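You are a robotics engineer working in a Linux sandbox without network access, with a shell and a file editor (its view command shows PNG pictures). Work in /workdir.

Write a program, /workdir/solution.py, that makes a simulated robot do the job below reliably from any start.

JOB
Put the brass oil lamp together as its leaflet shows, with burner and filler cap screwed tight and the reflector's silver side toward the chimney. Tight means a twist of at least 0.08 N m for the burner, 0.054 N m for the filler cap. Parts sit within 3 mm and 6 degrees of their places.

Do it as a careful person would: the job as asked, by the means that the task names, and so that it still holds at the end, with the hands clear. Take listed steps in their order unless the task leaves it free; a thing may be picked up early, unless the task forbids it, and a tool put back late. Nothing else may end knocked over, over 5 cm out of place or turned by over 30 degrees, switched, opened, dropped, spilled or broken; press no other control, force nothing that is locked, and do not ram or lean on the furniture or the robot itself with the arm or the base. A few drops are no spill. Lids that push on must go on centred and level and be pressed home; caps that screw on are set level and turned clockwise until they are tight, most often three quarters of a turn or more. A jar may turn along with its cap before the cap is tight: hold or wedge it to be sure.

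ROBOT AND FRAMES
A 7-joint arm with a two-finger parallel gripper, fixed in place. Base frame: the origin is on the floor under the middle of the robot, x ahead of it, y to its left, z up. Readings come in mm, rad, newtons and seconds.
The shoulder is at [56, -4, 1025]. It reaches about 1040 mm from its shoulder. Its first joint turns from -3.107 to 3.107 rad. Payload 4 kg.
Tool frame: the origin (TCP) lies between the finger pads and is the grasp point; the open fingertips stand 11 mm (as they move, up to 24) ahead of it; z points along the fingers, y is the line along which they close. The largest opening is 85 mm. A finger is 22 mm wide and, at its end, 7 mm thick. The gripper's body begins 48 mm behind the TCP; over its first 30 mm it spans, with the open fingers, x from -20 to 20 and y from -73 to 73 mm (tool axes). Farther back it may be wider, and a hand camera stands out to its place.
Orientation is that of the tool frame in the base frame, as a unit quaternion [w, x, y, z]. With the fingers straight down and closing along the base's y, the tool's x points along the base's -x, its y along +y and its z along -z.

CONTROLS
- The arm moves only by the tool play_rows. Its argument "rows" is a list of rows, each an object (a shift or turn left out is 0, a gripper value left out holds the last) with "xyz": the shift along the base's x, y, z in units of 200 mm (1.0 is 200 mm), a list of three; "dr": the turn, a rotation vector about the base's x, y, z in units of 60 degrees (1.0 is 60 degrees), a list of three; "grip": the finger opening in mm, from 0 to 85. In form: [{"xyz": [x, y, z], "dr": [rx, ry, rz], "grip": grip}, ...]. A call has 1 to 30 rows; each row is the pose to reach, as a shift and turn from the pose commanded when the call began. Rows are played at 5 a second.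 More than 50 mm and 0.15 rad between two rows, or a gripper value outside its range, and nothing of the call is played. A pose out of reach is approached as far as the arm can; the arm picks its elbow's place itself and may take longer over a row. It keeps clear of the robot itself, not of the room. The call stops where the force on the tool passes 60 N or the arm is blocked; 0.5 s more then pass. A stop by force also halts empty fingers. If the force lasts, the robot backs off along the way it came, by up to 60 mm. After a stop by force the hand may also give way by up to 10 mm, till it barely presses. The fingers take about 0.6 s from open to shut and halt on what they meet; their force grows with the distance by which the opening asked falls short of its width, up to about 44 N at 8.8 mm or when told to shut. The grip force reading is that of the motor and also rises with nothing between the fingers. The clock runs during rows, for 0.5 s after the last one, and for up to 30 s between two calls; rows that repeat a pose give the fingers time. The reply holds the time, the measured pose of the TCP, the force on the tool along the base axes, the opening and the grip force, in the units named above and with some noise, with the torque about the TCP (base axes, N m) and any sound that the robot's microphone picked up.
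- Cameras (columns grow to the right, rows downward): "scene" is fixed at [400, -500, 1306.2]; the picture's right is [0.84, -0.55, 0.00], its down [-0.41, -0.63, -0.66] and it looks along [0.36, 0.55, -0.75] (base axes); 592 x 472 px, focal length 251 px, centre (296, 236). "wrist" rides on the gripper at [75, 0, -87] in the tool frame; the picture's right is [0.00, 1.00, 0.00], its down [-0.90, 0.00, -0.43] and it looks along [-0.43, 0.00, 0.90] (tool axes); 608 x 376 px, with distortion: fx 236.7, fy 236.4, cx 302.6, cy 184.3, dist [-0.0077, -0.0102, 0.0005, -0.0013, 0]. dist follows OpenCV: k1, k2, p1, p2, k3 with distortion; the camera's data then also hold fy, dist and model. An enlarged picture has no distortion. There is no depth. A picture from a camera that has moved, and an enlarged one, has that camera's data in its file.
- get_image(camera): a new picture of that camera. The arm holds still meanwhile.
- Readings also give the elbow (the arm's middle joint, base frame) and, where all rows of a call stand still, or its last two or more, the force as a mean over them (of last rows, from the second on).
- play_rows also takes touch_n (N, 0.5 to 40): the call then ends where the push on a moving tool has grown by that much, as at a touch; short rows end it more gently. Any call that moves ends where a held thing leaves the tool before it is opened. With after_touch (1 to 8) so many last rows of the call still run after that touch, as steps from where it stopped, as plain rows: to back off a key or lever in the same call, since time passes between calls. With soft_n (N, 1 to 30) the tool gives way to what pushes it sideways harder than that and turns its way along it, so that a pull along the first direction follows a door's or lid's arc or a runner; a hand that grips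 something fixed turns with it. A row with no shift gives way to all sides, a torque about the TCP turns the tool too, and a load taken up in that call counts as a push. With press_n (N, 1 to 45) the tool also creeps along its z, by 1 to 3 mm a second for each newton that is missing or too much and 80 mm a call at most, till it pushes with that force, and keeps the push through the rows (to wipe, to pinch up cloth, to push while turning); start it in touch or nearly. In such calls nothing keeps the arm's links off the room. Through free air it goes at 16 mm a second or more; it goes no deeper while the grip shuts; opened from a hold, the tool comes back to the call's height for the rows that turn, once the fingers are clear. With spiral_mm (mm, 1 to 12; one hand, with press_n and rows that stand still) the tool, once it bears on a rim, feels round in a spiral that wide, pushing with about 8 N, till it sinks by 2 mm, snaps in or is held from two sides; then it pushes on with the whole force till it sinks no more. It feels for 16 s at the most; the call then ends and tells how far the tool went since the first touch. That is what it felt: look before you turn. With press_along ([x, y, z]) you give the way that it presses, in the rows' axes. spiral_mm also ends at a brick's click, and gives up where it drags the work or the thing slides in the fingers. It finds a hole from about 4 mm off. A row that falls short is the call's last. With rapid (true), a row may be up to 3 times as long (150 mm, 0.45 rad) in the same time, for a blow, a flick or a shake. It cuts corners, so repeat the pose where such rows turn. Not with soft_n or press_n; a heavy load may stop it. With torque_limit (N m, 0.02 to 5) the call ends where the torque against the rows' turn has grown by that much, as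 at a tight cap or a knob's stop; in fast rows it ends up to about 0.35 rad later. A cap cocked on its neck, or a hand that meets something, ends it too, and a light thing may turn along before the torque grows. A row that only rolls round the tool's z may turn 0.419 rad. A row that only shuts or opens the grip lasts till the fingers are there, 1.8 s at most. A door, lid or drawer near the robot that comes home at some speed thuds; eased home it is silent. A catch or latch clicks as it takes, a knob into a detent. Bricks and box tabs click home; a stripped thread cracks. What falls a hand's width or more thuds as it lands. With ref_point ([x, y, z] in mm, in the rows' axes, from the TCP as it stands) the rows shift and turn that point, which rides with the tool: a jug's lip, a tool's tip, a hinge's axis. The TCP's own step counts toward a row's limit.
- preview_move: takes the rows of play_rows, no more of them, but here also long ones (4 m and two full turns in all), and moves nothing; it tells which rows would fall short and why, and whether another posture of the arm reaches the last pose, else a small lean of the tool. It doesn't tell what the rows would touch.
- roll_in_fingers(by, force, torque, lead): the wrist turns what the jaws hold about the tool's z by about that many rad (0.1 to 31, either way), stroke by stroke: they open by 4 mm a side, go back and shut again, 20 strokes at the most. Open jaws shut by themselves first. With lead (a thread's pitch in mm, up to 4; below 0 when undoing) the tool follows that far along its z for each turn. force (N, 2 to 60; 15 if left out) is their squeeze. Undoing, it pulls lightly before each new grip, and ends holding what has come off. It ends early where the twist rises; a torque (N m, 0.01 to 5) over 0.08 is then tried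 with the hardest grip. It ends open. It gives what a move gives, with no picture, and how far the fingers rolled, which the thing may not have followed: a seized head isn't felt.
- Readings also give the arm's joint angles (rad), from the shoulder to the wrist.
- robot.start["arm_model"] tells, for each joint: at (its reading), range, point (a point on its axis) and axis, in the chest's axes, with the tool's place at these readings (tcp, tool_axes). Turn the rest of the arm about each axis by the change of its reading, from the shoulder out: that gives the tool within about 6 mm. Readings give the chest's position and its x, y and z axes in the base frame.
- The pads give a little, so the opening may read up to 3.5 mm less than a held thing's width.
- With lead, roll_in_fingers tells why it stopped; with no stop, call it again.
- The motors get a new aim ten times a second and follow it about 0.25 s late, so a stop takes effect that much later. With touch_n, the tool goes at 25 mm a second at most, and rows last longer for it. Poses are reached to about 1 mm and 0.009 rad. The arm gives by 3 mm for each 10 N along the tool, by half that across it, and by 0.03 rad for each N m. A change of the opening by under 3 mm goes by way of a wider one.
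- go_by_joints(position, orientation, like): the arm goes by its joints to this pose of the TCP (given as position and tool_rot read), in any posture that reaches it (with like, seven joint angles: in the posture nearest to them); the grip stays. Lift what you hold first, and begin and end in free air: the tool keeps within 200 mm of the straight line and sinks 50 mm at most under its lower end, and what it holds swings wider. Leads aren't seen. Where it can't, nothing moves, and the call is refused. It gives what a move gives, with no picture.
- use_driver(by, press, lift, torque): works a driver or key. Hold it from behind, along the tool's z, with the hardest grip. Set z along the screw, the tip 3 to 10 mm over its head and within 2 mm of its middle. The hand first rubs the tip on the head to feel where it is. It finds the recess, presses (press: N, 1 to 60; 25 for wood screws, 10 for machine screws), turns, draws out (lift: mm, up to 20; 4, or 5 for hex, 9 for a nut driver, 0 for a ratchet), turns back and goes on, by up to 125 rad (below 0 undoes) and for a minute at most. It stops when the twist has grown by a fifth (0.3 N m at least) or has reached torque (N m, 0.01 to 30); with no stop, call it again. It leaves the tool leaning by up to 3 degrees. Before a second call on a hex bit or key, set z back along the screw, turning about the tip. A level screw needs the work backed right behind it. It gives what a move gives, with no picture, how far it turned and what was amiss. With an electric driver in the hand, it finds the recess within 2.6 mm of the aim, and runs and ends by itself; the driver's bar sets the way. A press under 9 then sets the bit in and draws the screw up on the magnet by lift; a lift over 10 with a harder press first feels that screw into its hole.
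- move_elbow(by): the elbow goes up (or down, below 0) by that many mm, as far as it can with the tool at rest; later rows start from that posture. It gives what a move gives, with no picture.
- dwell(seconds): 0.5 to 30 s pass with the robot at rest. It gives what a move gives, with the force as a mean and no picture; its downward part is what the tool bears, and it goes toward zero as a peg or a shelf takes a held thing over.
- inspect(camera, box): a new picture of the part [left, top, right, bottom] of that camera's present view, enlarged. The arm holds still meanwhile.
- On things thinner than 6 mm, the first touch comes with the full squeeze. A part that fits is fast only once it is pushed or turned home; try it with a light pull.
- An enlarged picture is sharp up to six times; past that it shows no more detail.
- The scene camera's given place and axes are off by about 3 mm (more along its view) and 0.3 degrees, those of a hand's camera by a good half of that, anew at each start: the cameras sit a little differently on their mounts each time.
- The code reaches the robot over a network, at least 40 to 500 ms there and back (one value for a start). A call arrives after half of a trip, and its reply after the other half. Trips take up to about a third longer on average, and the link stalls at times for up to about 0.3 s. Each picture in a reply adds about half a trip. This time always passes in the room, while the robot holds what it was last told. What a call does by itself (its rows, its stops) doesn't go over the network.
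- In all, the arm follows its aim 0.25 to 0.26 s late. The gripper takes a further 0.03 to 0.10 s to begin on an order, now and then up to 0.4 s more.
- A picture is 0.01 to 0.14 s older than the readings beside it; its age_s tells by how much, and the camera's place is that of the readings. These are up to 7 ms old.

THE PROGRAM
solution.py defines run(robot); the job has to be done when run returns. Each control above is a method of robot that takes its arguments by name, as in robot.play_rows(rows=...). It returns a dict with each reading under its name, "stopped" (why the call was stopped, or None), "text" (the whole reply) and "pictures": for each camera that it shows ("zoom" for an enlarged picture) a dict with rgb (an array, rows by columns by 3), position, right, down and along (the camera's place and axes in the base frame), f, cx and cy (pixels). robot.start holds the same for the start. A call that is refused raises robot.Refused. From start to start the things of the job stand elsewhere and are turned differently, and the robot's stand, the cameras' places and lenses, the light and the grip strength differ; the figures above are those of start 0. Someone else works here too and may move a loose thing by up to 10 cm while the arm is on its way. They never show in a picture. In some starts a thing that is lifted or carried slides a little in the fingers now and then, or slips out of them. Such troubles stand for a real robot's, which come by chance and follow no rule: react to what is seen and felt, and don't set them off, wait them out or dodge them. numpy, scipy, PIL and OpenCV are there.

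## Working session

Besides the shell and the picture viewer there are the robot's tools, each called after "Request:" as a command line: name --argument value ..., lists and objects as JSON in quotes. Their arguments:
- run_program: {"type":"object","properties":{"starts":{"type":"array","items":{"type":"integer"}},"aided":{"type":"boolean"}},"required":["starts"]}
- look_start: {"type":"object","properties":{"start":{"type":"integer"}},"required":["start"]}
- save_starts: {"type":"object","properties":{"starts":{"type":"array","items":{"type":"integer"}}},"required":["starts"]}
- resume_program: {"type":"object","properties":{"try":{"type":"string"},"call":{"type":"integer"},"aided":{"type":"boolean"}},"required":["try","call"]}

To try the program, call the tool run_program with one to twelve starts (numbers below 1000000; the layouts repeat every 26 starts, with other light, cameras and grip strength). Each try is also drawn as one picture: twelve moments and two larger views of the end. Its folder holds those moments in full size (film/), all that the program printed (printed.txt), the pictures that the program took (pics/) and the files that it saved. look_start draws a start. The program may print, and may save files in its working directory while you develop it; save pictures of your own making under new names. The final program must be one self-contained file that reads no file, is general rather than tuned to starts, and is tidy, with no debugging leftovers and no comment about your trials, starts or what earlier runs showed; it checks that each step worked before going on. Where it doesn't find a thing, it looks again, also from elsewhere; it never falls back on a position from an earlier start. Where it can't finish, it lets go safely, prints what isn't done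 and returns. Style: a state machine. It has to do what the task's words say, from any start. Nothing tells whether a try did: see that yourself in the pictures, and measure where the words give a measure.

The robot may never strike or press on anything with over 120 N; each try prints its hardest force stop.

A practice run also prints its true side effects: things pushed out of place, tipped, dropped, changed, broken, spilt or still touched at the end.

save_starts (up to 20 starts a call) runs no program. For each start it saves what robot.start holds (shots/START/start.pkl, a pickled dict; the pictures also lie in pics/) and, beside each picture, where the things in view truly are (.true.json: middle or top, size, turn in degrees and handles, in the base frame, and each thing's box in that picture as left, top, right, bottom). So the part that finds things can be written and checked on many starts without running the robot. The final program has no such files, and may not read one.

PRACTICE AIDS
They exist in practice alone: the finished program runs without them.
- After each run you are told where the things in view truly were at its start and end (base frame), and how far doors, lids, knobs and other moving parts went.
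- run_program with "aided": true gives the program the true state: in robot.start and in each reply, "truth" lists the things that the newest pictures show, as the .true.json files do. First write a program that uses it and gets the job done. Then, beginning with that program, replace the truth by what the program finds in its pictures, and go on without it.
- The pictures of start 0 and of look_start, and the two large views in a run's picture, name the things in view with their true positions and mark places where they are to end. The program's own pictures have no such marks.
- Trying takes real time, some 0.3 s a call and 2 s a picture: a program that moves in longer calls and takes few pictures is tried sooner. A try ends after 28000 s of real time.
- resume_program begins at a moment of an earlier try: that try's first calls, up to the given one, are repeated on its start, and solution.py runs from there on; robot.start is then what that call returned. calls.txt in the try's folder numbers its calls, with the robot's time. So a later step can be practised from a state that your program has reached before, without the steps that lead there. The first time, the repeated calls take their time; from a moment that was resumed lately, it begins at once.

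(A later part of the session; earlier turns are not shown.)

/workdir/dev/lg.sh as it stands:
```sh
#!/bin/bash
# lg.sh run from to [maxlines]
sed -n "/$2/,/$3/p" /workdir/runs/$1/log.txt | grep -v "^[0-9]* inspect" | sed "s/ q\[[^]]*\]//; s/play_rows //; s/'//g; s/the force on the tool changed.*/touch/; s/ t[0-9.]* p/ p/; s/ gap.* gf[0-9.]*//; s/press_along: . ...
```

Request:
run_program --starts '[0,1,3,4,6,8,10,11,12,13,14,15]' --aided true

```text
start 0: the program ran to its end; ended at 893 s after 395 calls; force stops 0; side effects: none; picture: runs/026_start0/film.png
truly, at the start (base frame, mm): lamp base middle [659.0, -172.0, 777.0], turned -73.0 degrees; round wick middle [630.0, 26.0, 767.0], turned -94.0 degrees; flame dome middle [583.0, -472.0, 757.0], turned 56.0 degrees; round reflector middle [680.0, 23.0, 803.0], turned -94.0 degrees; glass chimney middle [641.0, -304.0, 822.0], turned -102.0 degrees; filler cap middle [661.0, -370.0, 747.0], turned -9.0 degrees; burner middle [565.0, 30.0, 775.0], turned -94.0 degrees; lamp parts block middle [625.0, 27.0, 751.0], turned -94.0 degrees
truly, at the end (base frame, mm): lamp base middle [660.0, -170.0, 777.0], turned -78.0 degrees; round wick middle [630.0, 27.0, 767.0], turned -94.0 degrees; flame dome middle [583.0, -472.0, 757.0], turned 56.0 degrees; round reflector middle [681.0, 24.0, 803.0], turned -94.0 degrees; glass chimney middle [641.0, -304.0, 822.0], turned -102.0 degrees; filler cap middle [641.0, -133.0, 803.0], turned 109.0 degrees; burner middle [654.0, -40.0, 772.0], turned -138.0 degrees; painted rose tin middle [740.0, -495.0, 751.0], turned 0.0 degrees
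truly, parts that move: brown mailer left inner wall turns from 90 (shut) to 0 (open) degrees: -0 at the start, -0 to -0 on the way, -0 at the end; brown mailer left wall top turns from 90 (shut) to 0 (open) degrees: -0 at the start, -0 to -0 on the way, -0 at the end; brown mailer left outer wall turns from 90 (shut) to 0 (open) degrees: -0 at the start, -0 to -0 on the way, -0 at the end; brown mailer left back ear turns from 90 (shut) to 0 (open) degrees: 0 at the start, 0 to 0 on the way, 0 at the end; brown mailer left front ear turns from 90 (shut) to 0 (open) degrees: -0 at the start, -0 to -0 on the way, -0 at the end; brown mailer left lid wing turns from 90 (shut) to 0 (open) degrees: 0 at the start, 0 to 0 on the way, 0 at the end
TROUBLE PICK the cap moved as the hand came down -> LOCATE
TROUBLE LOCATE the cap is not where it was -> SURVEY
RECOVER cap the way was not free (stopped in row 4: the force on the tool changed by as much a)
TROUBLE VERIFY the cap does not sit right -> REGRIP
RECOVER cap the way was not free (stopped in row 4: the force on the tool changed by as much a)
TROUBLE VERIFY the cap does not sit right -> REGRIP
RECOVER cap the way was not free (stopped in row 5: the force on the tool changed by as much a)
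RECOVER burner the burner slipped out of the fingers
TROUBLE PICK the burner moved as the hand came down -> LOCATE
TROUBLE PICK the burner moved as the hand came down -> LOCATE
SLID burner [ 1.5 -0.4 11.8] tilt 2.3
RECOVER burner the burner slipped out of the fingers
TROUBLE VERIFY the burner can't be seen on the lamp -> SURVEY
RECOVER burner the burner was not found
RECOVER burner the burner was not found
Not done: burner, wick, dome, reflector, chimney (the burner was not found).
real 1198 s, cpu 207 calls 395

start 1: the program ran to its end; ended at 730 s after 316 calls; force stops 0; side effects: none; picture: runs/026_start1/film.png
truly, at the start (base frame, mm): lamp base middle [636.0, -9.0, 777.0], turned -87.0 degrees; round wick middle [643.0, 147.0, 767.0], turned -96.0 degrees; flame dome middle [484.0, -236.0, 757.0], turned 66.0 degrees; round reflector middle [693.0, 142.0, 803.0], turned -96.0 degrees; glass chimney middle [692.0, -127.0, 822.0], turned -95.0 degrees; filler cap middle [594.0, -225.0, 747.0], turned 46.0 degrees; burner middle [484.0, -18.0, 762.0], turned 108.0 degrees; brown mailer left inner wall middle [580.0, -394.0, 741.0], turned to -0.0 degrees (shut 90.0, open 0.0); brown mailer left front ear middle [511.0, -455.0, 741.0], turned to -0.0 degrees (shut 90.0, open 0.0); brown mailer left wall top middle [580.0, -420.0, 741.0], turned to -0.0 degrees (shut 90.0, open 0.0); brown mailer left outer wall middle [580.0, -448.0, 741.0], turned to -0.0 degrees (shut 90.0, open 0.0); painted rose tin middle [690.0, -295.0, 751.0], turned 0.0 degrees; brown mailer left back ear middle [649.0, -456.0, 741.0], turned to 0.0 degrees (shut 90.0, open 0.0); brown mailer front wall middle [510.0, -550.0, 741.0], turned to 0.0 degrees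 (shut 90.0, open 0.0); brown mailer middle [580.0, -550.0, 741.0], turned -90.0 degrees; brown mailer left lid wing middle [720.0, -466.0, 741.0], turned to 0.0 degrees (shut 90.0, open 0.0)
truly, at the end (base frame, mm): lamp base middle [637.0, -9.0, 777.0], turned -86.0 degrees; round wick middle [637.0, -9.0, 832.0], turned 103.0 degrees; flame dome middle [636.0, -8.0, 844.0], turned 98.0 degrees; round reflector middle [678.0, -6.0, 855.0], turned -86.0 degrees; glass chimney middle [636.0, -9.0, 910.0], turned -133.0 degrees; filler cap middle [622.0, 30.0, 803.0], turned -149.0 degrees; burner middle [637.0, -9.0, 820.0], turned 66.0 degrees; lamp parts block middle [635.0, 148.0, 751.0], turned -96.0 degrees; oil lamp leaflet middle [943.0, 14.0, 873.0], turned -98.0 degrees
truly, parts that move: brown mailer left inner wall turns from 90 (shut) to 0 (open) degrees: -0 at the start, -0 to -0 on the way, -0 at the end; brown mailer left front ear turns from 90 (shut) to 0 (open) degrees: -0 at the start, -0 to -0 on the way, -0 at the end; brown mailer left wall top turns from 90 (shut) to 0 (open) degrees: -0 at the start, -0 to -0 on the way, -0 at the end; brown mailer left outer wall turns from 90 (shut) to 0 (open) degrees: -0 at the start, -0 to -0 on the way, -0 at the end; brown mailer left back ear turns from 90 (shut) to 0 (open) degrees: 0 at the start, 0 to 0 on the way, 0 at the end; brown mailer front wall turns from 90 (shut) to 0 (open) degrees: 0 at the start, 0 to 0 on the way, 0 at the end; brown mailer left lid wing turns from 90 (shut) to 0 (open) degrees: 0 at the start, 0 to 0 on the way, 0 at the end; brown mailer back wall turns from 90 (shut) to 0 (open) degrees: -0 at the start, -0 to -0 on the way, -0 at the end
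The lamp is assembled.
real 1039 s, cpu 50 calls 316

start 3: the program ran to its end; ended at 668 s after 308 calls; force stops 0; side effects: none; picture: runs/026_start3/film.png
truly, at the start (base frame, mm): lamp base middle [708.0, -51.0, 777.0], turned -89.0 degrees; round wick middle [579.0, 90.0, 767.0], turned -101.0 degrees; flame dome middle [589.0, -12.0, 757.0], turned 73.0 degrees; round reflector middle [628.0, 81.0, 803.0], turned -101.0 degrees; glass chimney middle [666.0, -221.0, 822.0], turned -124.0 degrees; filler cap middle [666.0, -335.0, 747.0], turned 112.0 degrees; burner middle [731.0, 67.0, 762.0], turned -95.0 degrees; painted rose tin middle [690.0, -395.0, 751.0], turned 0.0 degrees; brown mailer left inner wall middle [580.0, -494.0, 741.0], turned to -0.0 degrees (shut 90.0, open 0.0); brown mailer left wall top middle [580.0, -520.0, 741.0], turned to -0.0 degrees (shut 90.0, open 0.0); brown mailer left front ear middle [511.0, -555.0, 741.0], turned to -0.0 degrees (shut 90.0, open 0.0)
truly, at the end (base frame, mm): lamp base middle [696.0, -48.0, 777.0], turned -90.0 degrees; round wick middle [696.0, -49.0, 832.0], turned 109.0 degrees; flame dome middle [695.0, -48.0, 844.0], turned 58.0 degrees; round reflector middle [737.0, -48.0, 855.0], turned -90.0 degrees; glass chimney middle [696.0, -48.0, 910.0], turned -154.0 degrees; filler cap middle [684.0, -8.0, 803.0], turned -52.0 degrees; burner middle [696.0, -48.0, 820.0], turned -80.0 degrees; oil lamp leaflet middle [925.0, -47.0, 873.0], turned -84.0 degrees; lamp parts block middle [572.0, 91.0, 751.0], turned -101.0 degrees
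truly, parts that move: brown mailer left inner wall turns from 90 (shut) to 0 (open) degrees: -0 at the start, -0 to -0 on the way, -0 at the end; brown mailer left wall top turns from 90 (shut) to 0 (open) degrees: -0 at the start, -0 to -0 on the way, -0 at the end; brown mailer left front ear turns from 90 (shut) to 0 (open) degrees: -0 at the start, -0 to -0 on the way, -0 at the end; brown mailer left outer wall turns from 90 (shut) to 0 (open) degrees: -0 at the start, -0 to -0 on the way, -0 at the end; brown mailer left back ear turns from 90 (shut) to 0 (open) degrees: 0 at the start, 0 to 0 on the way, 0 at the end; brown mailer left lid wing turns from 90 (shut) to 0 (open) degrees: 0 at the start, 0 to 0 on the way, 0 at the end; brown mailer front wall turns from 90 (shut) to 0 (open) degrees: 0 at the start, 0 to 0 on the way, 0 at the end; brown mailer back wall turns from 90 (shut) to 0 (open) degrees: -0 at the start, -0 to -0 on the way, -0 at the end
DRAWN [695. -48. 740.]
SLID reflector [-2.1 -0.2  2.4] tilt 0.5
The lamp is assembled.
real 962 s, cpu 86 calls 308

start 4: the program ran to its end; ended at 758 s after 338 calls; force stops 0; side effects: none; picture: runs/026_start4/film.png
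truly, at the start (base frame, mm): lamp base middle [678.0, -66.0, 777.0], turned 12.0 degrees; round wick middle [610.0, 118.0, 767.0], turned -68.0 degrees; flame dome middle [563.0, -25.0, 757.0], turned 86.0 degrees; round reflector middle [657.0, 137.0, 803.0], turned -68.0 degrees; glass chimney middle [593.0, -203.0, 822.0], turned -132.0 degrees; filler cap middle [480.0, -344.0, 747.0], turned 77.0 degrees; burner middle [493.0, -175.0, 762.0], turned 89.0 degrees; lamp parts block middle [605.0, 116.0, 751.0], turned -68.0 degrees
truly, at the end (base frame, mm): lamp base middle [678.0, -66.0, 777.0], turned 11.0 degrees; round wick middle [679.0, -66.0, 832.0], turned 63.0 degrees; flame dome middle [679.0, -66.0, 844.0], turned 83.0 degrees; round reflector middle [670.0, -26.0, 855.0], turned 11.0 degrees; glass chimney middle [678.0, -66.0, 910.0], turned -133.0 degrees; filler cap middle [642.0, -86.0, 803.0], turned -178.0 degrees; burner middle [678.0, -66.0, 820.0], turned 87.0 degrees; oil lamp leaflet middle [894.0, -114.0, 873.0], turned -82.0 degrees; lamp parts block middle [603.0, 115.0, 751.0], turned -68.0 degrees; painted rose tin middle [690.0, -345.0, 751.0], turned 0.0 degrees
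truly, parts that move: brown mailer left inner wall turns from 90 (shut) to 0 (open) degrees: -0 at the start, -0 to -0 on the way, -0 at the end; brown mailer left wall top turns from 90 (shut) to 0 (open) degrees: -0 at the start, -0 to -0 on the way, -0 at the end; brown mailer left outer wall turns from 90 (shut) to 0 (open) degrees: -0 at the start, -0 to -0 on the way, -0 at the end; brown mailer left back ear turns from 90 (shut) to 0 (open) degrees: 0 at the start, 0 to 0 on the way, 0 at the end; brown mailer left front ear turns from 90 (shut) to 0 (open) degrees: -0 at the start, -0 to -0 on the way, -0 at the end; brown mailer left lid wing turns from 90 (shut) to 0 (open) degrees: 0 at the start, 0 to 0 on the way, 0 at the end; brown mailer lid turns from 90 (shut) to 0 (open) degrees: -0 at the start, -0 to -0 on the way, -0 at the end; brown mailer back wall turns from 90 (shut) to 0 (open) degrees: -0 at the start, -0 to -0 on the way, -0 at the end
RECOVER cap the cap was not found
TROUBLE LOCATE the cap is not where it was -> SURVEY
SLID reflector [-2.5  0.2 10.3] tilt 0.7
The lamp is assembled.
real 1219 s, cpu 149 calls 338

start 6: the program ran to its end; ended at 657 s after 315 calls; force stops 0; side effects: none; picture: runs/026_start6/film.png
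truly, at the start (base frame, mm): lamp base middle [619.0, -30.0, 777.0], turned -167.0 degrees; round wick middle [624.0, 118.0, 767.0], turned -102.0 degrees; flame dome middle [731.0, 10.0, 757.0], turned -93.0 degrees; round reflector middle [673.0, 108.0, 803.0], turned -102.0 degrees; glass chimney middle [754.0, -170.0, 822.0], turned 61.0 degrees; filler cap middle [552.0, -237.0, 747.0], turned 28.0 degrees; burner middle [779.0, -71.0, 762.0], turned 23.0 degrees; lamp parts block middle [619.0, 119.0, 751.0], turned -102.0 degrees
truly, at the end (base frame, mm): lamp base middle [620.0, -30.0, 777.0], turned -168.0 degrees; round wick middle [620.0, -30.0, 832.0], turned 105.0 degrees; flame dome middle [620.0, -30.0, 844.0], turned -96.0 degrees; round reflector middle [629.0, -70.0, 855.0], turned -168.0 degrees; glass chimney middle [621.0, -31.0, 910.0], turned 73.0 degrees; filler cap middle [657.0, -10.0, 803.0], turned 129.0 degrees; burner middle [620.0, -30.0, 820.0], turned 170.0 degrees; lamp parts block middle [616.0, 120.0, 751.0], turned -102.0 degrees; oil lamp leaflet middle [962.0, -117.0, 873.0], turned -100.0 degrees
truly, parts that move: brown mailer left inner wall turns from 90 (shut) to 0 (open) degrees: -0 at the start, -0 to -0 on the way, -0 at the end; brown mailer left wall top turns from 90 (shut) to 0 (open) degrees: -0 at the start, -0 to -0 on the way, -0 at the end; brown mailer left outer wall turns from 90 (shut) to 0 (open) degrees: -0 at the start, -0 to -0 on the way, -0 at the end; brown mailer left front ear turns from 90 (shut) to 0 (open) degrees: -0 at the start, -0 to -0 on the way, -0 at the end; brown mailer left back ear turns from 90 (shut) to 0 (open) degrees: 0 at the start, 0 to 0 on the way, 0 at the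 end; brown mailer left lid wing turns from 90 (shut) to 0 (open) degrees: 0 at the start, 0 to 0 on the way, 0 at the end; brown mailer front wall turns from 90 (shut) to 0 (open) degrees: 0 at the start, 0 to 0 on the way, 0 at the end
SLID reflector [-1.6 -0.   2.2] tilt 0.6
SLID chimney [-2.9 -0.5  0.5] tilt 0.7
The lamp is assembled.
real 959 s, cpu 48 calls 315

start 8: the program ran to its end; ended at 710 s after 315 calls; force stops 0; side effects: none; picture: runs/026_start8/film.png
truly, at the start (base frame, mm): lamp base middle [683.0, -118.0, 777.0], turned -121.0 degrees; round wick middle [619.0, 73.0, 767.0], turned -83.0 degrees; flame dome middle [655.0, -300.0, 757.0], turned 118.0 degrees; round reflector middle [669.0, 79.0, 803.0], turned -83.0 degrees; glass chimney middle [746.0, -338.0, 822.0], turned -147.0 degrees; filler cap middle [538.0, -41.0, 747.0], turned 67.0 degrees; burner middle [525.0, -185.0, 762.0], turned -94.0 degrees
truly, at the end (base frame, mm): lamp base middle [685.0, -118.0, 777.0], turned -122.0 degrees; round wick middle [685.0, -118.0, 832.0], turned 96.0 degrees; flame dome middle [686.0, -118.0, 844.0], turned 70.0 degrees; round reflector middle [720.0, -139.0, 855.0], turned -122.0 degrees; glass chimney middle [685.0, -117.0, 910.0], turned -119.0 degrees; filler cap middle [696.0, -77.0, 803.0], turned -172.0 degrees; burner middle [685.0, -118.0, 820.0], turned -125.0 degrees; lamp parts block middle [609.0, 72.0, 751.0], turned -83.0 degrees; oil lamp leaflet middle [950.0, -146.0, 873.0], turned -86.0 degrees
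truly, parts that move: brown mailer left inner wall turns from 90 (shut) to 0 (open) degrees: -0 at the start, -0 to -0 on the way, -0 at the end; brown mailer left wall top turns from 90 (shut) to 0 (open) degrees: -0 at the start, -0 to -0 on the way, -0 at the end; brown mailer left front ear turns from 90 (shut) to 0 (open) degrees: -0 at the start, -0 to -0 on the way, -0 at the end; brown mailer left outer wall turns from 90 (shut) to 0 (open) degrees: -0 at the start, -0 to -0 on the way, -0 at the end; brown mailer left back ear turns from 90 (shut) to 0 (open) degrees: 0 at the start, 0 to 0 on the way, 0 at the end; brown mailer front wall turns from 90 (shut) to 0 (open) degrees: 0 at the start, 0 to 0 on the way, 0 at the end; brown mailer left lid wing turns from 90 (shut) to 0 (open) degrees: 0 at the start, 0 to 0 on the way, 0 at the end; brown mailer back wall turns from 90 (shut) to 0 (open) degrees: -0 at the start, -0 to -0 on the way, -0 at the end
The lamp is assembled.
real 979 s, cpu 50 calls 315

start 10: the program ran to its end; ended at 773 s after 373 calls; force stops 0; side effects: none; picture: runs/026_start10/film.png
truly, at the start (base frame, mm): lamp base middle [734.0, 0.0, 777.0], turned -84.0 degrees; round wick middle [660.0, 125.0, 767.0], turned -88.0 degrees; flame dome middle [720.0, -130.0, 757.0], turned -63.0 degrees; round reflector middle [710.0, 127.0, 803.0], turned -88.0 degrees; glass chimney middle [627.0, -136.0, 822.0], turned 161.0 degrees; burner middle [782.0, 159.0, 762.0], turned -87.0 degrees; lamp parts block middle [655.0, 125.0, 751.0], turned -88.0 degrees
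truly, at the end (base frame, mm): lamp base middle [695.0, 1.0, 777.0], turned -86.0 degrees; round wick middle [695.0, 1.0, 832.0], turned 111.0 degrees; flame dome middle [695.0, 1.0, 844.0], turned -45.0 degrees; round reflector middle [738.0, 4.0, 855.0], turned -86.0 degrees; glass chimney middle [695.0, 2.0, 910.0], turned 166.0 degrees; filler cap middle [680.0, 40.0, 803.0], turned -105.0 degrees; burner middle [695.0, 1.0, 820.0], turned 111.0 degrees; lamp parts block middle [651.0, 125.0, 751.0], turned -88.0 degrees; oil lamp leaflet middle [971.0, -28.0, 873.0], turned -93.0 degrees
truly, parts that move: brown mailer left inner wall turns from 90 (shut) to 0 (open) degrees: -0 at the start, -0 to -0 on the way, -0 at the end; brown mailer left wall top turns from 90 (shut) to 0 (open) degrees: -0 at the start, -0 to -0 on the way, -0 at the end; brown mailer left front ear turns from 90 (shut) to 0 (open) degrees: -0 at the start, -0 to -0 on the way, -0 at the end; brown mailer left outer wall turns from 90 (shut) to 0 (open) degrees: -0 at the start, -0 to -0 on the way, -0 at the end; brown mailer left back ear turns from 90 (shut) to 0 (open) degrees: 0 at the start, 0 to 0 on the way, 0 at the end; brown mailer left lid wing turns from 90 (shut) to 0 (open) degrees: 0 at the start, 0 to 0 on the way, 0 at the end; brown mailer back wall turns from 90 (shut) to 0 (open) degrees: -0 at the start, -0 to -0 on the way, -0 at the end
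DRAWN [696.   1. 743.]
RECOVER reflector the base was not found
The lamp is assembled.
real 1076 s, cpu 96 calls 373

start 11: the program ran to its end; ended at 877 s after 431 calls; force stops 0; side effects: none; picture: runs/026_start11/film.png
truly, at the start (base frame, mm): lamp base middle [712.0, -86.0, 777.0], turned -148.0 degrees; round wick middle [611.0, 114.0, 767.0], turned -93.0 degrees; flame dome middle [564.0, -161.0, 757.0], turned 83.0 degrees; round reflector middle [661.0, 111.0, 803.0], turned -93.0 degrees; glass chimney middle [575.0, -404.0, 822.0], turned -91.0 degrees; filler cap middle [519.0, 34.0, 747.0], turned -18.0 degrees; burner middle [501.0, -28.0, 762.0], turned -8.0 degrees; lamp parts block middle [606.0, 114.0, 751.0], turned -93.0 degrees
truly, at the end (base frame, mm): lamp base middle [712.0, -85.0, 777.0], turned -148.0 degrees; round wick middle [712.0, -85.0, 832.0], turned 88.0 degrees; flame dome middle [712.0, -86.0, 844.0], turned 94.0 degrees; round reflector middle [734.0, -120.0, 855.0], turned -148.0 degrees; glass chimney middle [711.0, -85.0, 910.0], turned -43.0 degrees; filler cap middle [739.0, -54.0, 803.0], turned 18.0 degrees; burner middle [712.0, -85.0, 820.0], turned -66.0 degrees; oil lamp leaflet middle [942.0, -91.0, 873.0], turned -80.0 degrees; lamp parts block middle [602.0, 114.0, 751.0], turned -93.0 degrees
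truly, parts that move: brown mailer left inner wall turns from 90 (shut) to 0 (open) degrees: -0 at the start, -0 to -0 on the way, -0 at the end; brown mailer left wall top turns from 90 (shut) to 0 (open) degrees: -0 at the start, -0 to -0 on the way, -0 at the end; brown mailer left outer wall turns from 90 (shut) to 0 (open) degrees: -0 at the start, -0 to -0 on the way, -0 at the end; brown mailer left back ear turns from 90 (shut) to 0 (open) degrees: 0 at the start, 0 to 0 on the way, 0 at the end; brown mailer left front ear turns from 90 (shut) to 0 (open) degrees: -0 at the start, -0 to -0 on the way, -0 at the end; brown mailer left lid wing turns from 90 (shut) to 0 (open) degrees: 0 at the start, 0 to 0 on the way, 0 at the end; brown mailer front wall turns from 90 (shut) to 0 (open) degrees: 0 at the start, 0 to 0 on the way, 0 at the end
RECOVER reflector the reflector did not go in
SLID reflector [-5.5  0.1 12.5] tilt 2.4
SLID reflector [  6.8  -0.3 -12.4] tilt 3.2
RECOVER reflector the way was not free (stopped in row 17: the force on the tool changed by as much )
RECOVER reflector the way was not free (stopped in row 17: the force on the tool changed by as much )
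SLID reflector [-6.7  0.2 13.7] tilt 2.9
SLID reflector [  9.   -0.4 -13.6] tilt 4.4
RECOVER reflector the reflector did not go in
SLID reflector [-2.6 -0.4  7.8] tilt 0.8
SLID reflector [-0.4 -0.4  5.3] tilt 0.6
The lamp is assembled.
real 1301 s, cpu 104 calls 431

start 12: the program ran to its end; ended at 673 s after 316 calls; force stops 0; side effects: none; picture: runs/026_start12/film.png
truly, at the start (base frame, mm): lamp base middle [690.0, -125.0, 777.0], turned -177.0 degrees; round wick middle [553.0, 18.0, 767.0], turned -101.0 degrees; flame dome middle [548.0, -200.0, 757.0], turned 154.0 degrees; round reflector middle [602.0, 8.0, 803.0], turned -101.0 degrees; glass chimney middle [593.0, -403.0, 822.0], turned -137.0 degrees; filler cap middle [617.0, -228.0, 747.0], turned -14.0 degrees; burner middle [699.0, 41.0, 762.0], turned 90.0 degrees; lamp parts block middle [548.0, 18.0, 751.0], turned -101.0 degrees
truly, at the end (base frame, mm): lamp base middle [692.0, -123.0, 777.0], turned -177.0 degrees; round wick middle [692.0, -124.0, 832.0], turned 98.0 degrees; flame dome middle [691.0, -122.0, 844.0], turned 156.0 degrees; round reflector middle [694.0, -164.0, 855.0], turned -177.0 degrees; glass chimney middle [692.0, -123.0, 910.0], turned -117.0 degrees; filler cap middle [731.0, -109.0, 803.0], turned 139.0 degrees; burner middle [692.0, -123.0, 820.0], turned 33.0 degrees; oil lamp leaflet middle [919.0, -205.0, 873.0], turned -104.0 degrees; lamp parts block middle [544.0, 19.0, 751.0], turned -101.0 degrees
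truly, parts that move: brown mailer left inner wall turns from 90 (shut) to 0 (open) degrees: -0 at the start, -0 to -0 on the way, -0 at the end
RECOVER reflector the reflector did not go in
SLID chimney [-0.3 -0.  24.6] tilt 0.4
The lamp is assembled.
real 965 s, cpu 51 calls 316

start 13: the program ran to its end; ended at 804 s after 341 calls; force stops 0; side effects: none; picture: runs/026_start13/film.png
truly, at the start (base frame, mm): lamp base middle [582.0, -42.0, 777.0], turned -12.0 degrees; round wick middle [655.0, 107.0, 767.0], turned -76.0 degrees; flame dome middle [699.0, -63.0, 757.0], turned -159.0 degrees; round reflector middle [704.0, 120.0, 803.0], turned -76.0 degrees; glass chimney middle [735.0, -157.0, 822.0], turned 128.0 degrees; filler cap middle [568.0, -162.0, 747.0], turned -89.0 degrees; burner middle [560.0, 165.0, 760.0], turned 32.0 degrees; lamp parts block middle [650.0, 106.0, 751.0], turned -76.0 degrees
truly, at the end (base frame, mm): lamp base middle [583.0, -43.0, 777.0], turned -12.0 degrees; round wick middle [583.0, -42.0, 832.0], turned 84.0 degrees; flame dome middle [583.0, -42.0, 844.0], turned -151.0 degrees; round reflector middle [592.0, -2.0, 855.0], turned -12.0 degrees; glass chimney middle [583.0, -43.0, 910.0], turned 146.0 degrees; filler cap middle [542.0, -46.0, 803.0], turned 175.0 degrees; burner middle [583.0, -43.0, 820.0], turned 107.0 degrees; lamp parts block middle [647.0, 105.0, 751.0], turned -76.0 degrees; oil lamp leaflet middle [945.0, -33.0, 873.0], turned -91.0 degrees
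truly, parts that move: brown mailer left inner wall turns from 90 (shut) to 0 (open) degrees: -0 at the start, -0 to -0 on the way, -0 at the end; brown mailer left wall top turns from 90 (shut) to 0 (open) degrees: -0 at the start, -0 to -0 on the way, -0 at the end; brown mailer left outer wall turns from 90 (shut) to 0 (open) degrees: -0 at the start, -0 to -0 on the way, -0 at the end; brown mailer left back ear turns from 90 (shut) to 0 (open) degrees: 0 at the start, 0 to 0 on the way, 0 at the end; brown mailer left front ear turns from 90 (shut) to 0 (open) degrees: -0 at the start, -0 to -0 on the way, -0 at the end; brown mailer left lid wing turns from 90 (shut) to 0 (open) degrees: 0 at the start, 0 to 0 on the way, 0 at the end; brown mailer front wall turns from 90 (shut) to 0 (open) degrees: 0 at the start, 0 to 0 on the way, 0 at the end
TROUBLE LOCATE the cap is not where it was -> SURVEY
SLID reflector [-1.4  0.1 11.1] tilt 1.3
The lamp is assembled.
real 1060 s, cpu 90 calls 341

start 14: the program ran to its end; ended at 672 s after 299 calls; force stops 0; side effects: none; picture: runs/026_start14/film.png
truly, at the start (base frame, mm): lamp base middle [718.0, 12.0, 777.0], turned -152.0 degrees; round wick middle [680.0, 194.0, 767.0], turned -119.0 degrees; flame dome middle [594.0, -222.0, 757.0], turned -128.0 degrees; round reflector middle [724.0, 170.0, 803.0], turned -119.0 degrees; glass chimney middle [560.0, -59.0, 822.0], turned -162.0 degrees; filler cap middle [661.0, -277.0, 747.0], turned 169.0 degrees; burner middle [573.0, 175.0, 762.0], turned -172.0 degrees
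truly, at the end (base frame, mm): lamp base middle [719.0, 13.0, 777.0], turned -154.0 degrees; round wick middle [719.0, 14.0, 832.0], turned 101.0 degrees; flame dome middle [720.0, 13.0, 844.0], turned -104.0 degrees; round reflector middle [737.0, -24.0, 855.0], turned -154.0 degrees; glass chimney middle [719.0, 14.0, 910.0], turned -152.0 degrees; filler cap middle [750.0, 41.0, 803.0], turned -75.0 degrees; burner middle [719.0, 13.0, 820.0], turned 94.0 degrees; lamp parts block middle [673.0, 198.0, 751.0], turned -119.0 degrees; oil lamp leaflet middle [982.0, 55.0, 873.0], turned -99.0 degrees
truly, parts that move: brown mailer left inner wall turns from 90 (shut) to 0 (open) degrees: -0 at the start, -0 to -0 on the way, -0 at the end; brown mailer left wall top turns from 90 (shut) to 0 (open) degrees: -0 at the start, -0 to -0 on the way, -0 at the end; brown mailer left outer wall turns from 90 (shut) to 0 (open) degrees: -0 at the start, -0 to -0 on the way, -0 at the end; brown mailer left front ear turns from 90 (shut) to 0 (open) degrees: -0 at the start, -0 to -0 on the way, -0 at the end; brown mailer left back ear turns from 90 (shut) to 0 (open) degrees: 0 at the start, 0 to 0 on the way, 0 at the end; brown mailer front wall turns from 90 (shut) to 0 (open) degrees: 0 at the start, 0 to 0 on the way, 0 at the end; brown mailer left lid wing turns from 90 (shut) to 0 (open) degrees: 0 at the start, 0 to 0 on the way, 0 at the end; brown mailer back wall turns from 90 (shut) to 0 (open) degrees: -0 at the start, -0 to -0 on the way, -0 at the end
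SLID chimney [-3.  -0.2  0.7] tilt 0.8
The lamp is assembled.
real 927 s, cpu 48 calls 299

start 15: the program ran to its end; ended at 738 s after 324 calls; force stops 0; side effects: none; picture: runs/026_start15/film.png
truly, at the start (base frame, mm): lamp base middle [544.0, -12.0, 777.0], turned -83.0 degrees; round wick middle [502.0, 168.0, 767.0], turned -91.0 degrees; flame dome middle [676.0, -119.0, 757.0], turned -105.0 degrees; round reflector middle [552.0, 167.0, 803.0], turned -91.0 degrees; glass chimney middle [622.0, -253.0, 822.0], turned 127.0 degrees; filler cap middle [598.0, -144.0, 747.0], turned -145.0 degrees; burner middle [654.0, 152.0, 762.0], turned -128.0 degrees; brown mailer left front ear middle [461.0, -505.0, 741.0], turned to -0.0 degrees (shut 90.0, open 0.0); brown mailer left inner wall middle [530.0, -444.0, 741.0], turned to -0.0 degrees (shut 90.0, open 0.0); brown mailer left wall top middle [530.0, -470.0, 741.0], turned to -0.0 degrees (shut 90.0, open 0.0); brown mailer left outer wall middle [530.0, -498.0, 741.0], turned to -0.0 degrees (shut 90.0, open 0.0); brown mailer front wall middle [460.0, -600.0, 741.0], turned to 0.0 degrees (shut 90.0, open 0.0); brown mailer left back ear middle [599.0, -505.0, 741.0], turned to 0.0 degrees (shut 90.0, open 0.0); painted rose tin middle [640.0, -345.0, 751.0], turned 0.0 degrees; brown mailer middle [530.0, -600.0, 741.0], turned -90.0 degrees
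truly, at the end (base frame, mm): lamp base middle [545.0, -12.0, 777.0], turned -83.0 degrees; round wick middle [545.0, -11.0, 832.0], turned 96.0 degrees; flame dome middle [545.0, -13.0, 844.0], turned -97.0 degrees; round reflector middle [586.0, -7.0, 855.0], turned -83.0 degrees; glass chimney middle [545.0, -12.0, 910.0], turned 107.0 degrees; filler cap middle [528.0, 26.0, 803.0], turned -8.0 degrees; burner middle [545.0, -12.0, 820.0], turned 178.0 degrees; lamp parts block middle [495.0, 168.0, 751.0], turned -91.0 degrees; oil lamp leaflet middle [906.0, -13.0, 873.0], turned -93.0 degrees
truly, parts that move: brown mailer left front ear turns from 90 (shut) to 0 (open) degrees: -0 at the start, -0 to -0 on the way, -0 at the end; brown mailer left inner wall turns from 90 (shut) to 0 (open) degrees: -0 at the start, -0 to -0 on the way, -0 at the end; brown mailer left wall top turns from 90 (shut) to 0 (open) degrees: -0 at the start, -0 to -0 on the way, -0 at the end; brown mailer left outer wall turns from 90 (shut) to 0 (open) degrees: -0 at the start, -0 to -0 on the way, -0 at the end; brown mailer front wall turns from 90 (shut) to 0 (open) degrees: 0 at the start, 0 to 0 on the way, 0 at the end; brown mailer left back ear turns from 90 (shut) to 0 (open) degrees: 0 at the start, 0 to 0 on the way, 0 at the end; brown mailer left lid wing turns from 90 (shut) to 0 (open) degrees: 0 at the start, 0 to 0 on the way, 0 at the end; brown mailer back wall turns from 90 (shut) to 0 (open) degrees: -0 at the start, -0 to -0 on the way, -0 at the end
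TROUBLE PICK the cap moved as the hand came down -> LOCATE
TROUBLE LOCATE the cap is not where it was -> SURVEY
SLID chimney [-4.7 -0.1 -0.6] tilt 2.1
The lamp is assembled.
real 1050 s, cpu 76 calls 324
```

```bash
cd /workdir; dev/lg.sh 026_start0 "STATE PICK cap" "STATE LOCATE burner" 400 | grep -v "n: [2-9], g: [0-9.]*, d: .-\?[01]\.[0-9], -\?[01]\.[0-9], -\?[01]\.[0-9].}" | grep -v "## find" | grep "##\|touch\|truth" | cut -c1-150 | head -90
```

```text
## STATE PICK cap @40
41 {touch_n: 5, n: 11, g: 42.0, d: [0.7, -1.9, -39.9]} p[662.2, -370.3, 782.9] F[0.0, 0.4, -0.1] Tz0.02 
      truth cap [592.0, -345.0, 747.0] y-8.0 t0
42 {touch_n: 5, n: 6, g: 42.0, d: [-1.2, 0.8, -16.7]} p[660.1, -370.7, 766.0] F[-1.0, 1.0, 0.1] Tz-0.01 
## check cap False 0.00 [ 661.  -369.5  738.4] d [0. 0. 0.] yaw -0.0 tilt 0.0 vs truth [ 69.  -24.5  -1.1]
## TROUBLE PICK the cap moved as the hand came down -> LOCATE
## STATE LOCATE cap @45
## check cap False 0.00 [ 661.  -369.5  738.4] d [0. 0. 0.] yaw -0.0 tilt 0.0 vs truth [ 69.  -24.5  -1.1]
## TROUBLE LOCATE the cap is not where it was -> SURVEY
## grasp [330.   0.]
## STATE SURVEY cap @50
## cpu 24
## STATE NEXT cap @72
## STATE LOCATE cap @72
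## check cap True 0.76 [ 592.1 -345.   738.4] d [ 0.7 -0.5  0. ] yaw -0.0 tilt 0.0 vs truth [ 0.1  0.  -1.1]
## grasp [225. -16.]
## STATE PICK cap @78
79 {touch_n: 5, n: 12, g: 42.0, d: [2.0, -1.5, -40.1]} p[589.3, -350.2, 783.7] F[0.4, -0.3, 0.6] Tz0.01 
80 {touch_n: 5, n: 6, g: 42.0, d: [2.3, 4.7, -15.4]} p[590.4, -345.9, 768.9] F[-0.4, -0.3, 0.7] Tz0.01 
## check cap True 0.75 [ 592.7 -344.3  738.4] d [0.5 0.7 0. ] yaw -0.0 tilt 0.0 vs truth [ 0.7  0.7 -1.1]
      truth cap [593.0, -345.0, 776.0] y-8.0 t0
## STATE CARRY cap @87
      truth cap [592.0, -345.0, 939.0] y-8.0 t0
      truth cap [613.0, -130.0, 940.0] y112.0 t0
      truth cap [611.0, -132.0, 848.0] y113.0 t0
## held cap 0.73 [ 6.7  0.1 29.4] d [ 0.1  0.1 -0. ] tilt 0.0 vs truth [-0.9  0.3 -1.7]
## check base True 0.77 [ 658.3 -172.   738.4] d [ 0.2 -0.1  0. ] yaw -73.2 tilt 0.0 vs truth [-0.7 -0.  -1.6]
## STATE INSERT cap @92
93 {touch_n: 5, n: 11, g: 0.0, d: [25.2, -5.4, -28.9]} p[635.7, -136.7, 839.9] F[-0.4, 0.7, -0.6] Tz-0.01 
      truth cap [635.0, -136.0, 819.0] y113.0 t0
96 {touch_n: 3, n: 13, g: 0.0, d: [-0.0, -0.0, -20.8]} p[638.5, -138.9, 832.1] F[-0.2, 0.3, 0.4] Tz0.02 ["stopped in row 7: touch
      truth cap [638.0, -139.0, 812.0] y113.0 t0
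      truth cap [637.0, -138.0, 810.0] y113.0 t0
## short 6.5
## STATE REGRIP cap @97
      truth cap [636.0, -137.0, 806.0] y114.0 t0
## check base True 0.76 [ 658.8 -172.2  738.4] d [ 0.6 -0.2  0. ] yaw -70.6 tilt 0.0 vs truth [-0.2 -0.2 -1.6]
104 {touch_n: 5, n: 6, g: 32.0, d: [-1.7, -0.6, -16.6]} p[634.4, -138.5, 823.5] F[-0.1, -0.5, -0.1] Tz0.02 
## STATE SCREW cap @105
## turned 4.8 False Tz -0.02
## STATE REGRIP cap @108
## check base True 0.78 [ 658.4 -172.2  738.4] d [-0.4 -0.   0. ] yaw -62.6 tilt 0.0 vs truth [ 0.4 -0.2 -1.6]
116 {touch_n: 5, n: 3, g: 32.0, d: [-4.8, -3.1, -0.1]} p[628.9, -141.4, 840.3] F[-0.5, -0.5, -0.2] Tz0.0 
117 {touch_n: 5, n: 6, g: 32.0, d: [0.4, -0.8, -16.6]} p[630.9, -141.9, 835.9] F[0.4, -0.8, 0.6] Tz-0.02 ["stopped in row 4: touch
## RECOVER cap the way was not free (stopped in row 4: touch
## STATE RECOVER cap @117
## STATE VERIFY cap @119
## check base True 0.83 [ 658.7 -172.5  738.4] d [ 0.3 -0.3  0. ] yaw -72.5 tilt 0.0 vs truth [ 0.7 -0.5 -1.6]
## off_seat cap 0.61 [0.1 0.1 2.6] tilt 0.0
## TROUBLE VERIFY the cap does not sit right -> REGRIP
## STATE REGRIP cap @125
## check base True 0.78 [ 658.5 -172.   738.4] d [-0.2  0.6  0. ] yaw -75.2 tilt 0.0 vs truth [ 0.5  0.  -1.6]
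132 {touch_n: 5, n: 5, g: 32.0, d: [0.2, 1.2, -15.7]} p[635.6, -136.9, 823.5] F[0.3, 0.0, -0.3] Tz0.03 
## STATE SCREW cap @135
## turned 9.6 False Tz 0.01
## STATE REGRIP cap @138
## check base True 0.78 [ 658.9 -171.7  738.4] d [0.3 0.2 0. ] yaw -67.2 tilt 0.0 vs truth [-0.1  0.3 -1.6]
146 {touch_n: 5, n: 3, g: 32.0, d: [-4.6, -4.2, 0.3]} p[631.8, -139.8, 839.8] F[-0.2, -0.5, -0.4] Tz0.01 
147 {touch_n: 5, n: 6, g: 32.0, d: [0.5, 0.3, -16.1]} p[632.7, -140.0, 834.3] F[-0.3, 0.1, 0.2] Tz-0.02 ["stopped in row 4: touch
## RECOVER cap the way was not free (stopped in row 4: touch
## STATE RECOVER cap @147
## STATE VERIFY cap @149
## check base True 0.83 [ 658.9 -172.   738.4] d [ 0.  -0.3  0. ] yaw -73.4 tilt 0.0 vs truth [-0.1 -0.  -1.6]
## off_seat cap 0.63 [ 0.2 -0.   0.1] tilt 0.0
## TROUBLE VERIFY the cap does not sit right -> REGRIP
## STATE REGRIP cap @155
## check base True 0.79 [ 658.9 -172.2  738.4] d [-0.  -0.2  0. ] yaw -65.4 tilt 0.0 vs truth [-0.1 -0.2 -1.6]
162 {touch_n: 5, n: 3, g: 32.0, d: [-4.5, -2.8, 0.1]} p[630.3, -139.3, 839.7] F[0.9, -0.2, -0.3] Tz0.01 
163 {touch_n: 5, n: 6, g: 32.0, d: [1.1, -1.5, -16.0]} p[631.7, -141.2, 834.5] F[0.2, -0.2, 0.4] Tz-0.01 ["stopped in row 4: touch
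## RECOVER cap the way was not free (stopped in row 4: touch
## STATE RECOVER cap @163
## STATE VERIFY cap @165
## check base True 0.84 [ 658.9 -172.   738.4] d [0.  0.2 0. ] yaw -73.7 tilt 0.0 vs truth [-0.1  0.  -1.6]
## off_seat cap 0.60 [0.1 0.  0.4] tilt 0.0
## TROUBLE VERIFY the cap does not sit right -> REGRIP
## STATE REGRIP cap @171
## check base True 0.77 [ 658.8 -172.1  738.4] d [-0.1 -0.1  0. ] yaw -81.7 tilt 0.0 vs truth [-0.2 -0.1 -1.6]
178 {touch_n: 5, n: 3, g: 32.0, d: [6.2, 2.4, 0.3]} p[642.8, -135.5, 841.4] F[0.0, 0.5, 0.5] Tz-0.01 
179 {touch_n: 5, n: 6, g: 32.0, d: [-1.6, 1.3, -17.7]} p[641.7, -134.9, 834.3] F[0.2, 0.4, 1.9] Tz0.0 ["stopped in row 4: touch
## RECOVER cap the way was not free (stopped in row 4: touch
## STATE RECOVER cap @179
## STATE VERIFY cap @181
## check base True 0.83 [ 659.  -172.1  738.4] d [ 0.2 -0.   0. ] yaw -73.5 tilt 0.0 vs truth [ 0.  -0.1 -1.6]
## off_seat cap 0.59 [0.2 0.  0.8] tilt 0.0
## TROUBLE VERIFY the cap does not sit right -> REGRIP
## STATE REGRIP cap @186
## check base True 0.77 [ 659.2 -171.9  738.4] d [0.2 0.2 0. ] yaw -78.8 tilt 0.0 vs truth [ 0.2  0.1 -1.6]
193 {touch_n: 5, n: 3, g: 32.0, d: [4.1, 2.0, 0.7]} p[639.7, -135.5, 840.6] F[-0.3, 0.4, 0.3] Tz0.0 
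194 {touch_n: 5, n: 6, g: 32.0, d: [0.0, 0.5, -16.9]} p[640.6, -134.9, 834.1] F[0.3, 0.6, 0.9] Tz-0.03 ["stopped in row 5: touch
## RECOVER cap the way was not free (stopped in row 5: touch
```

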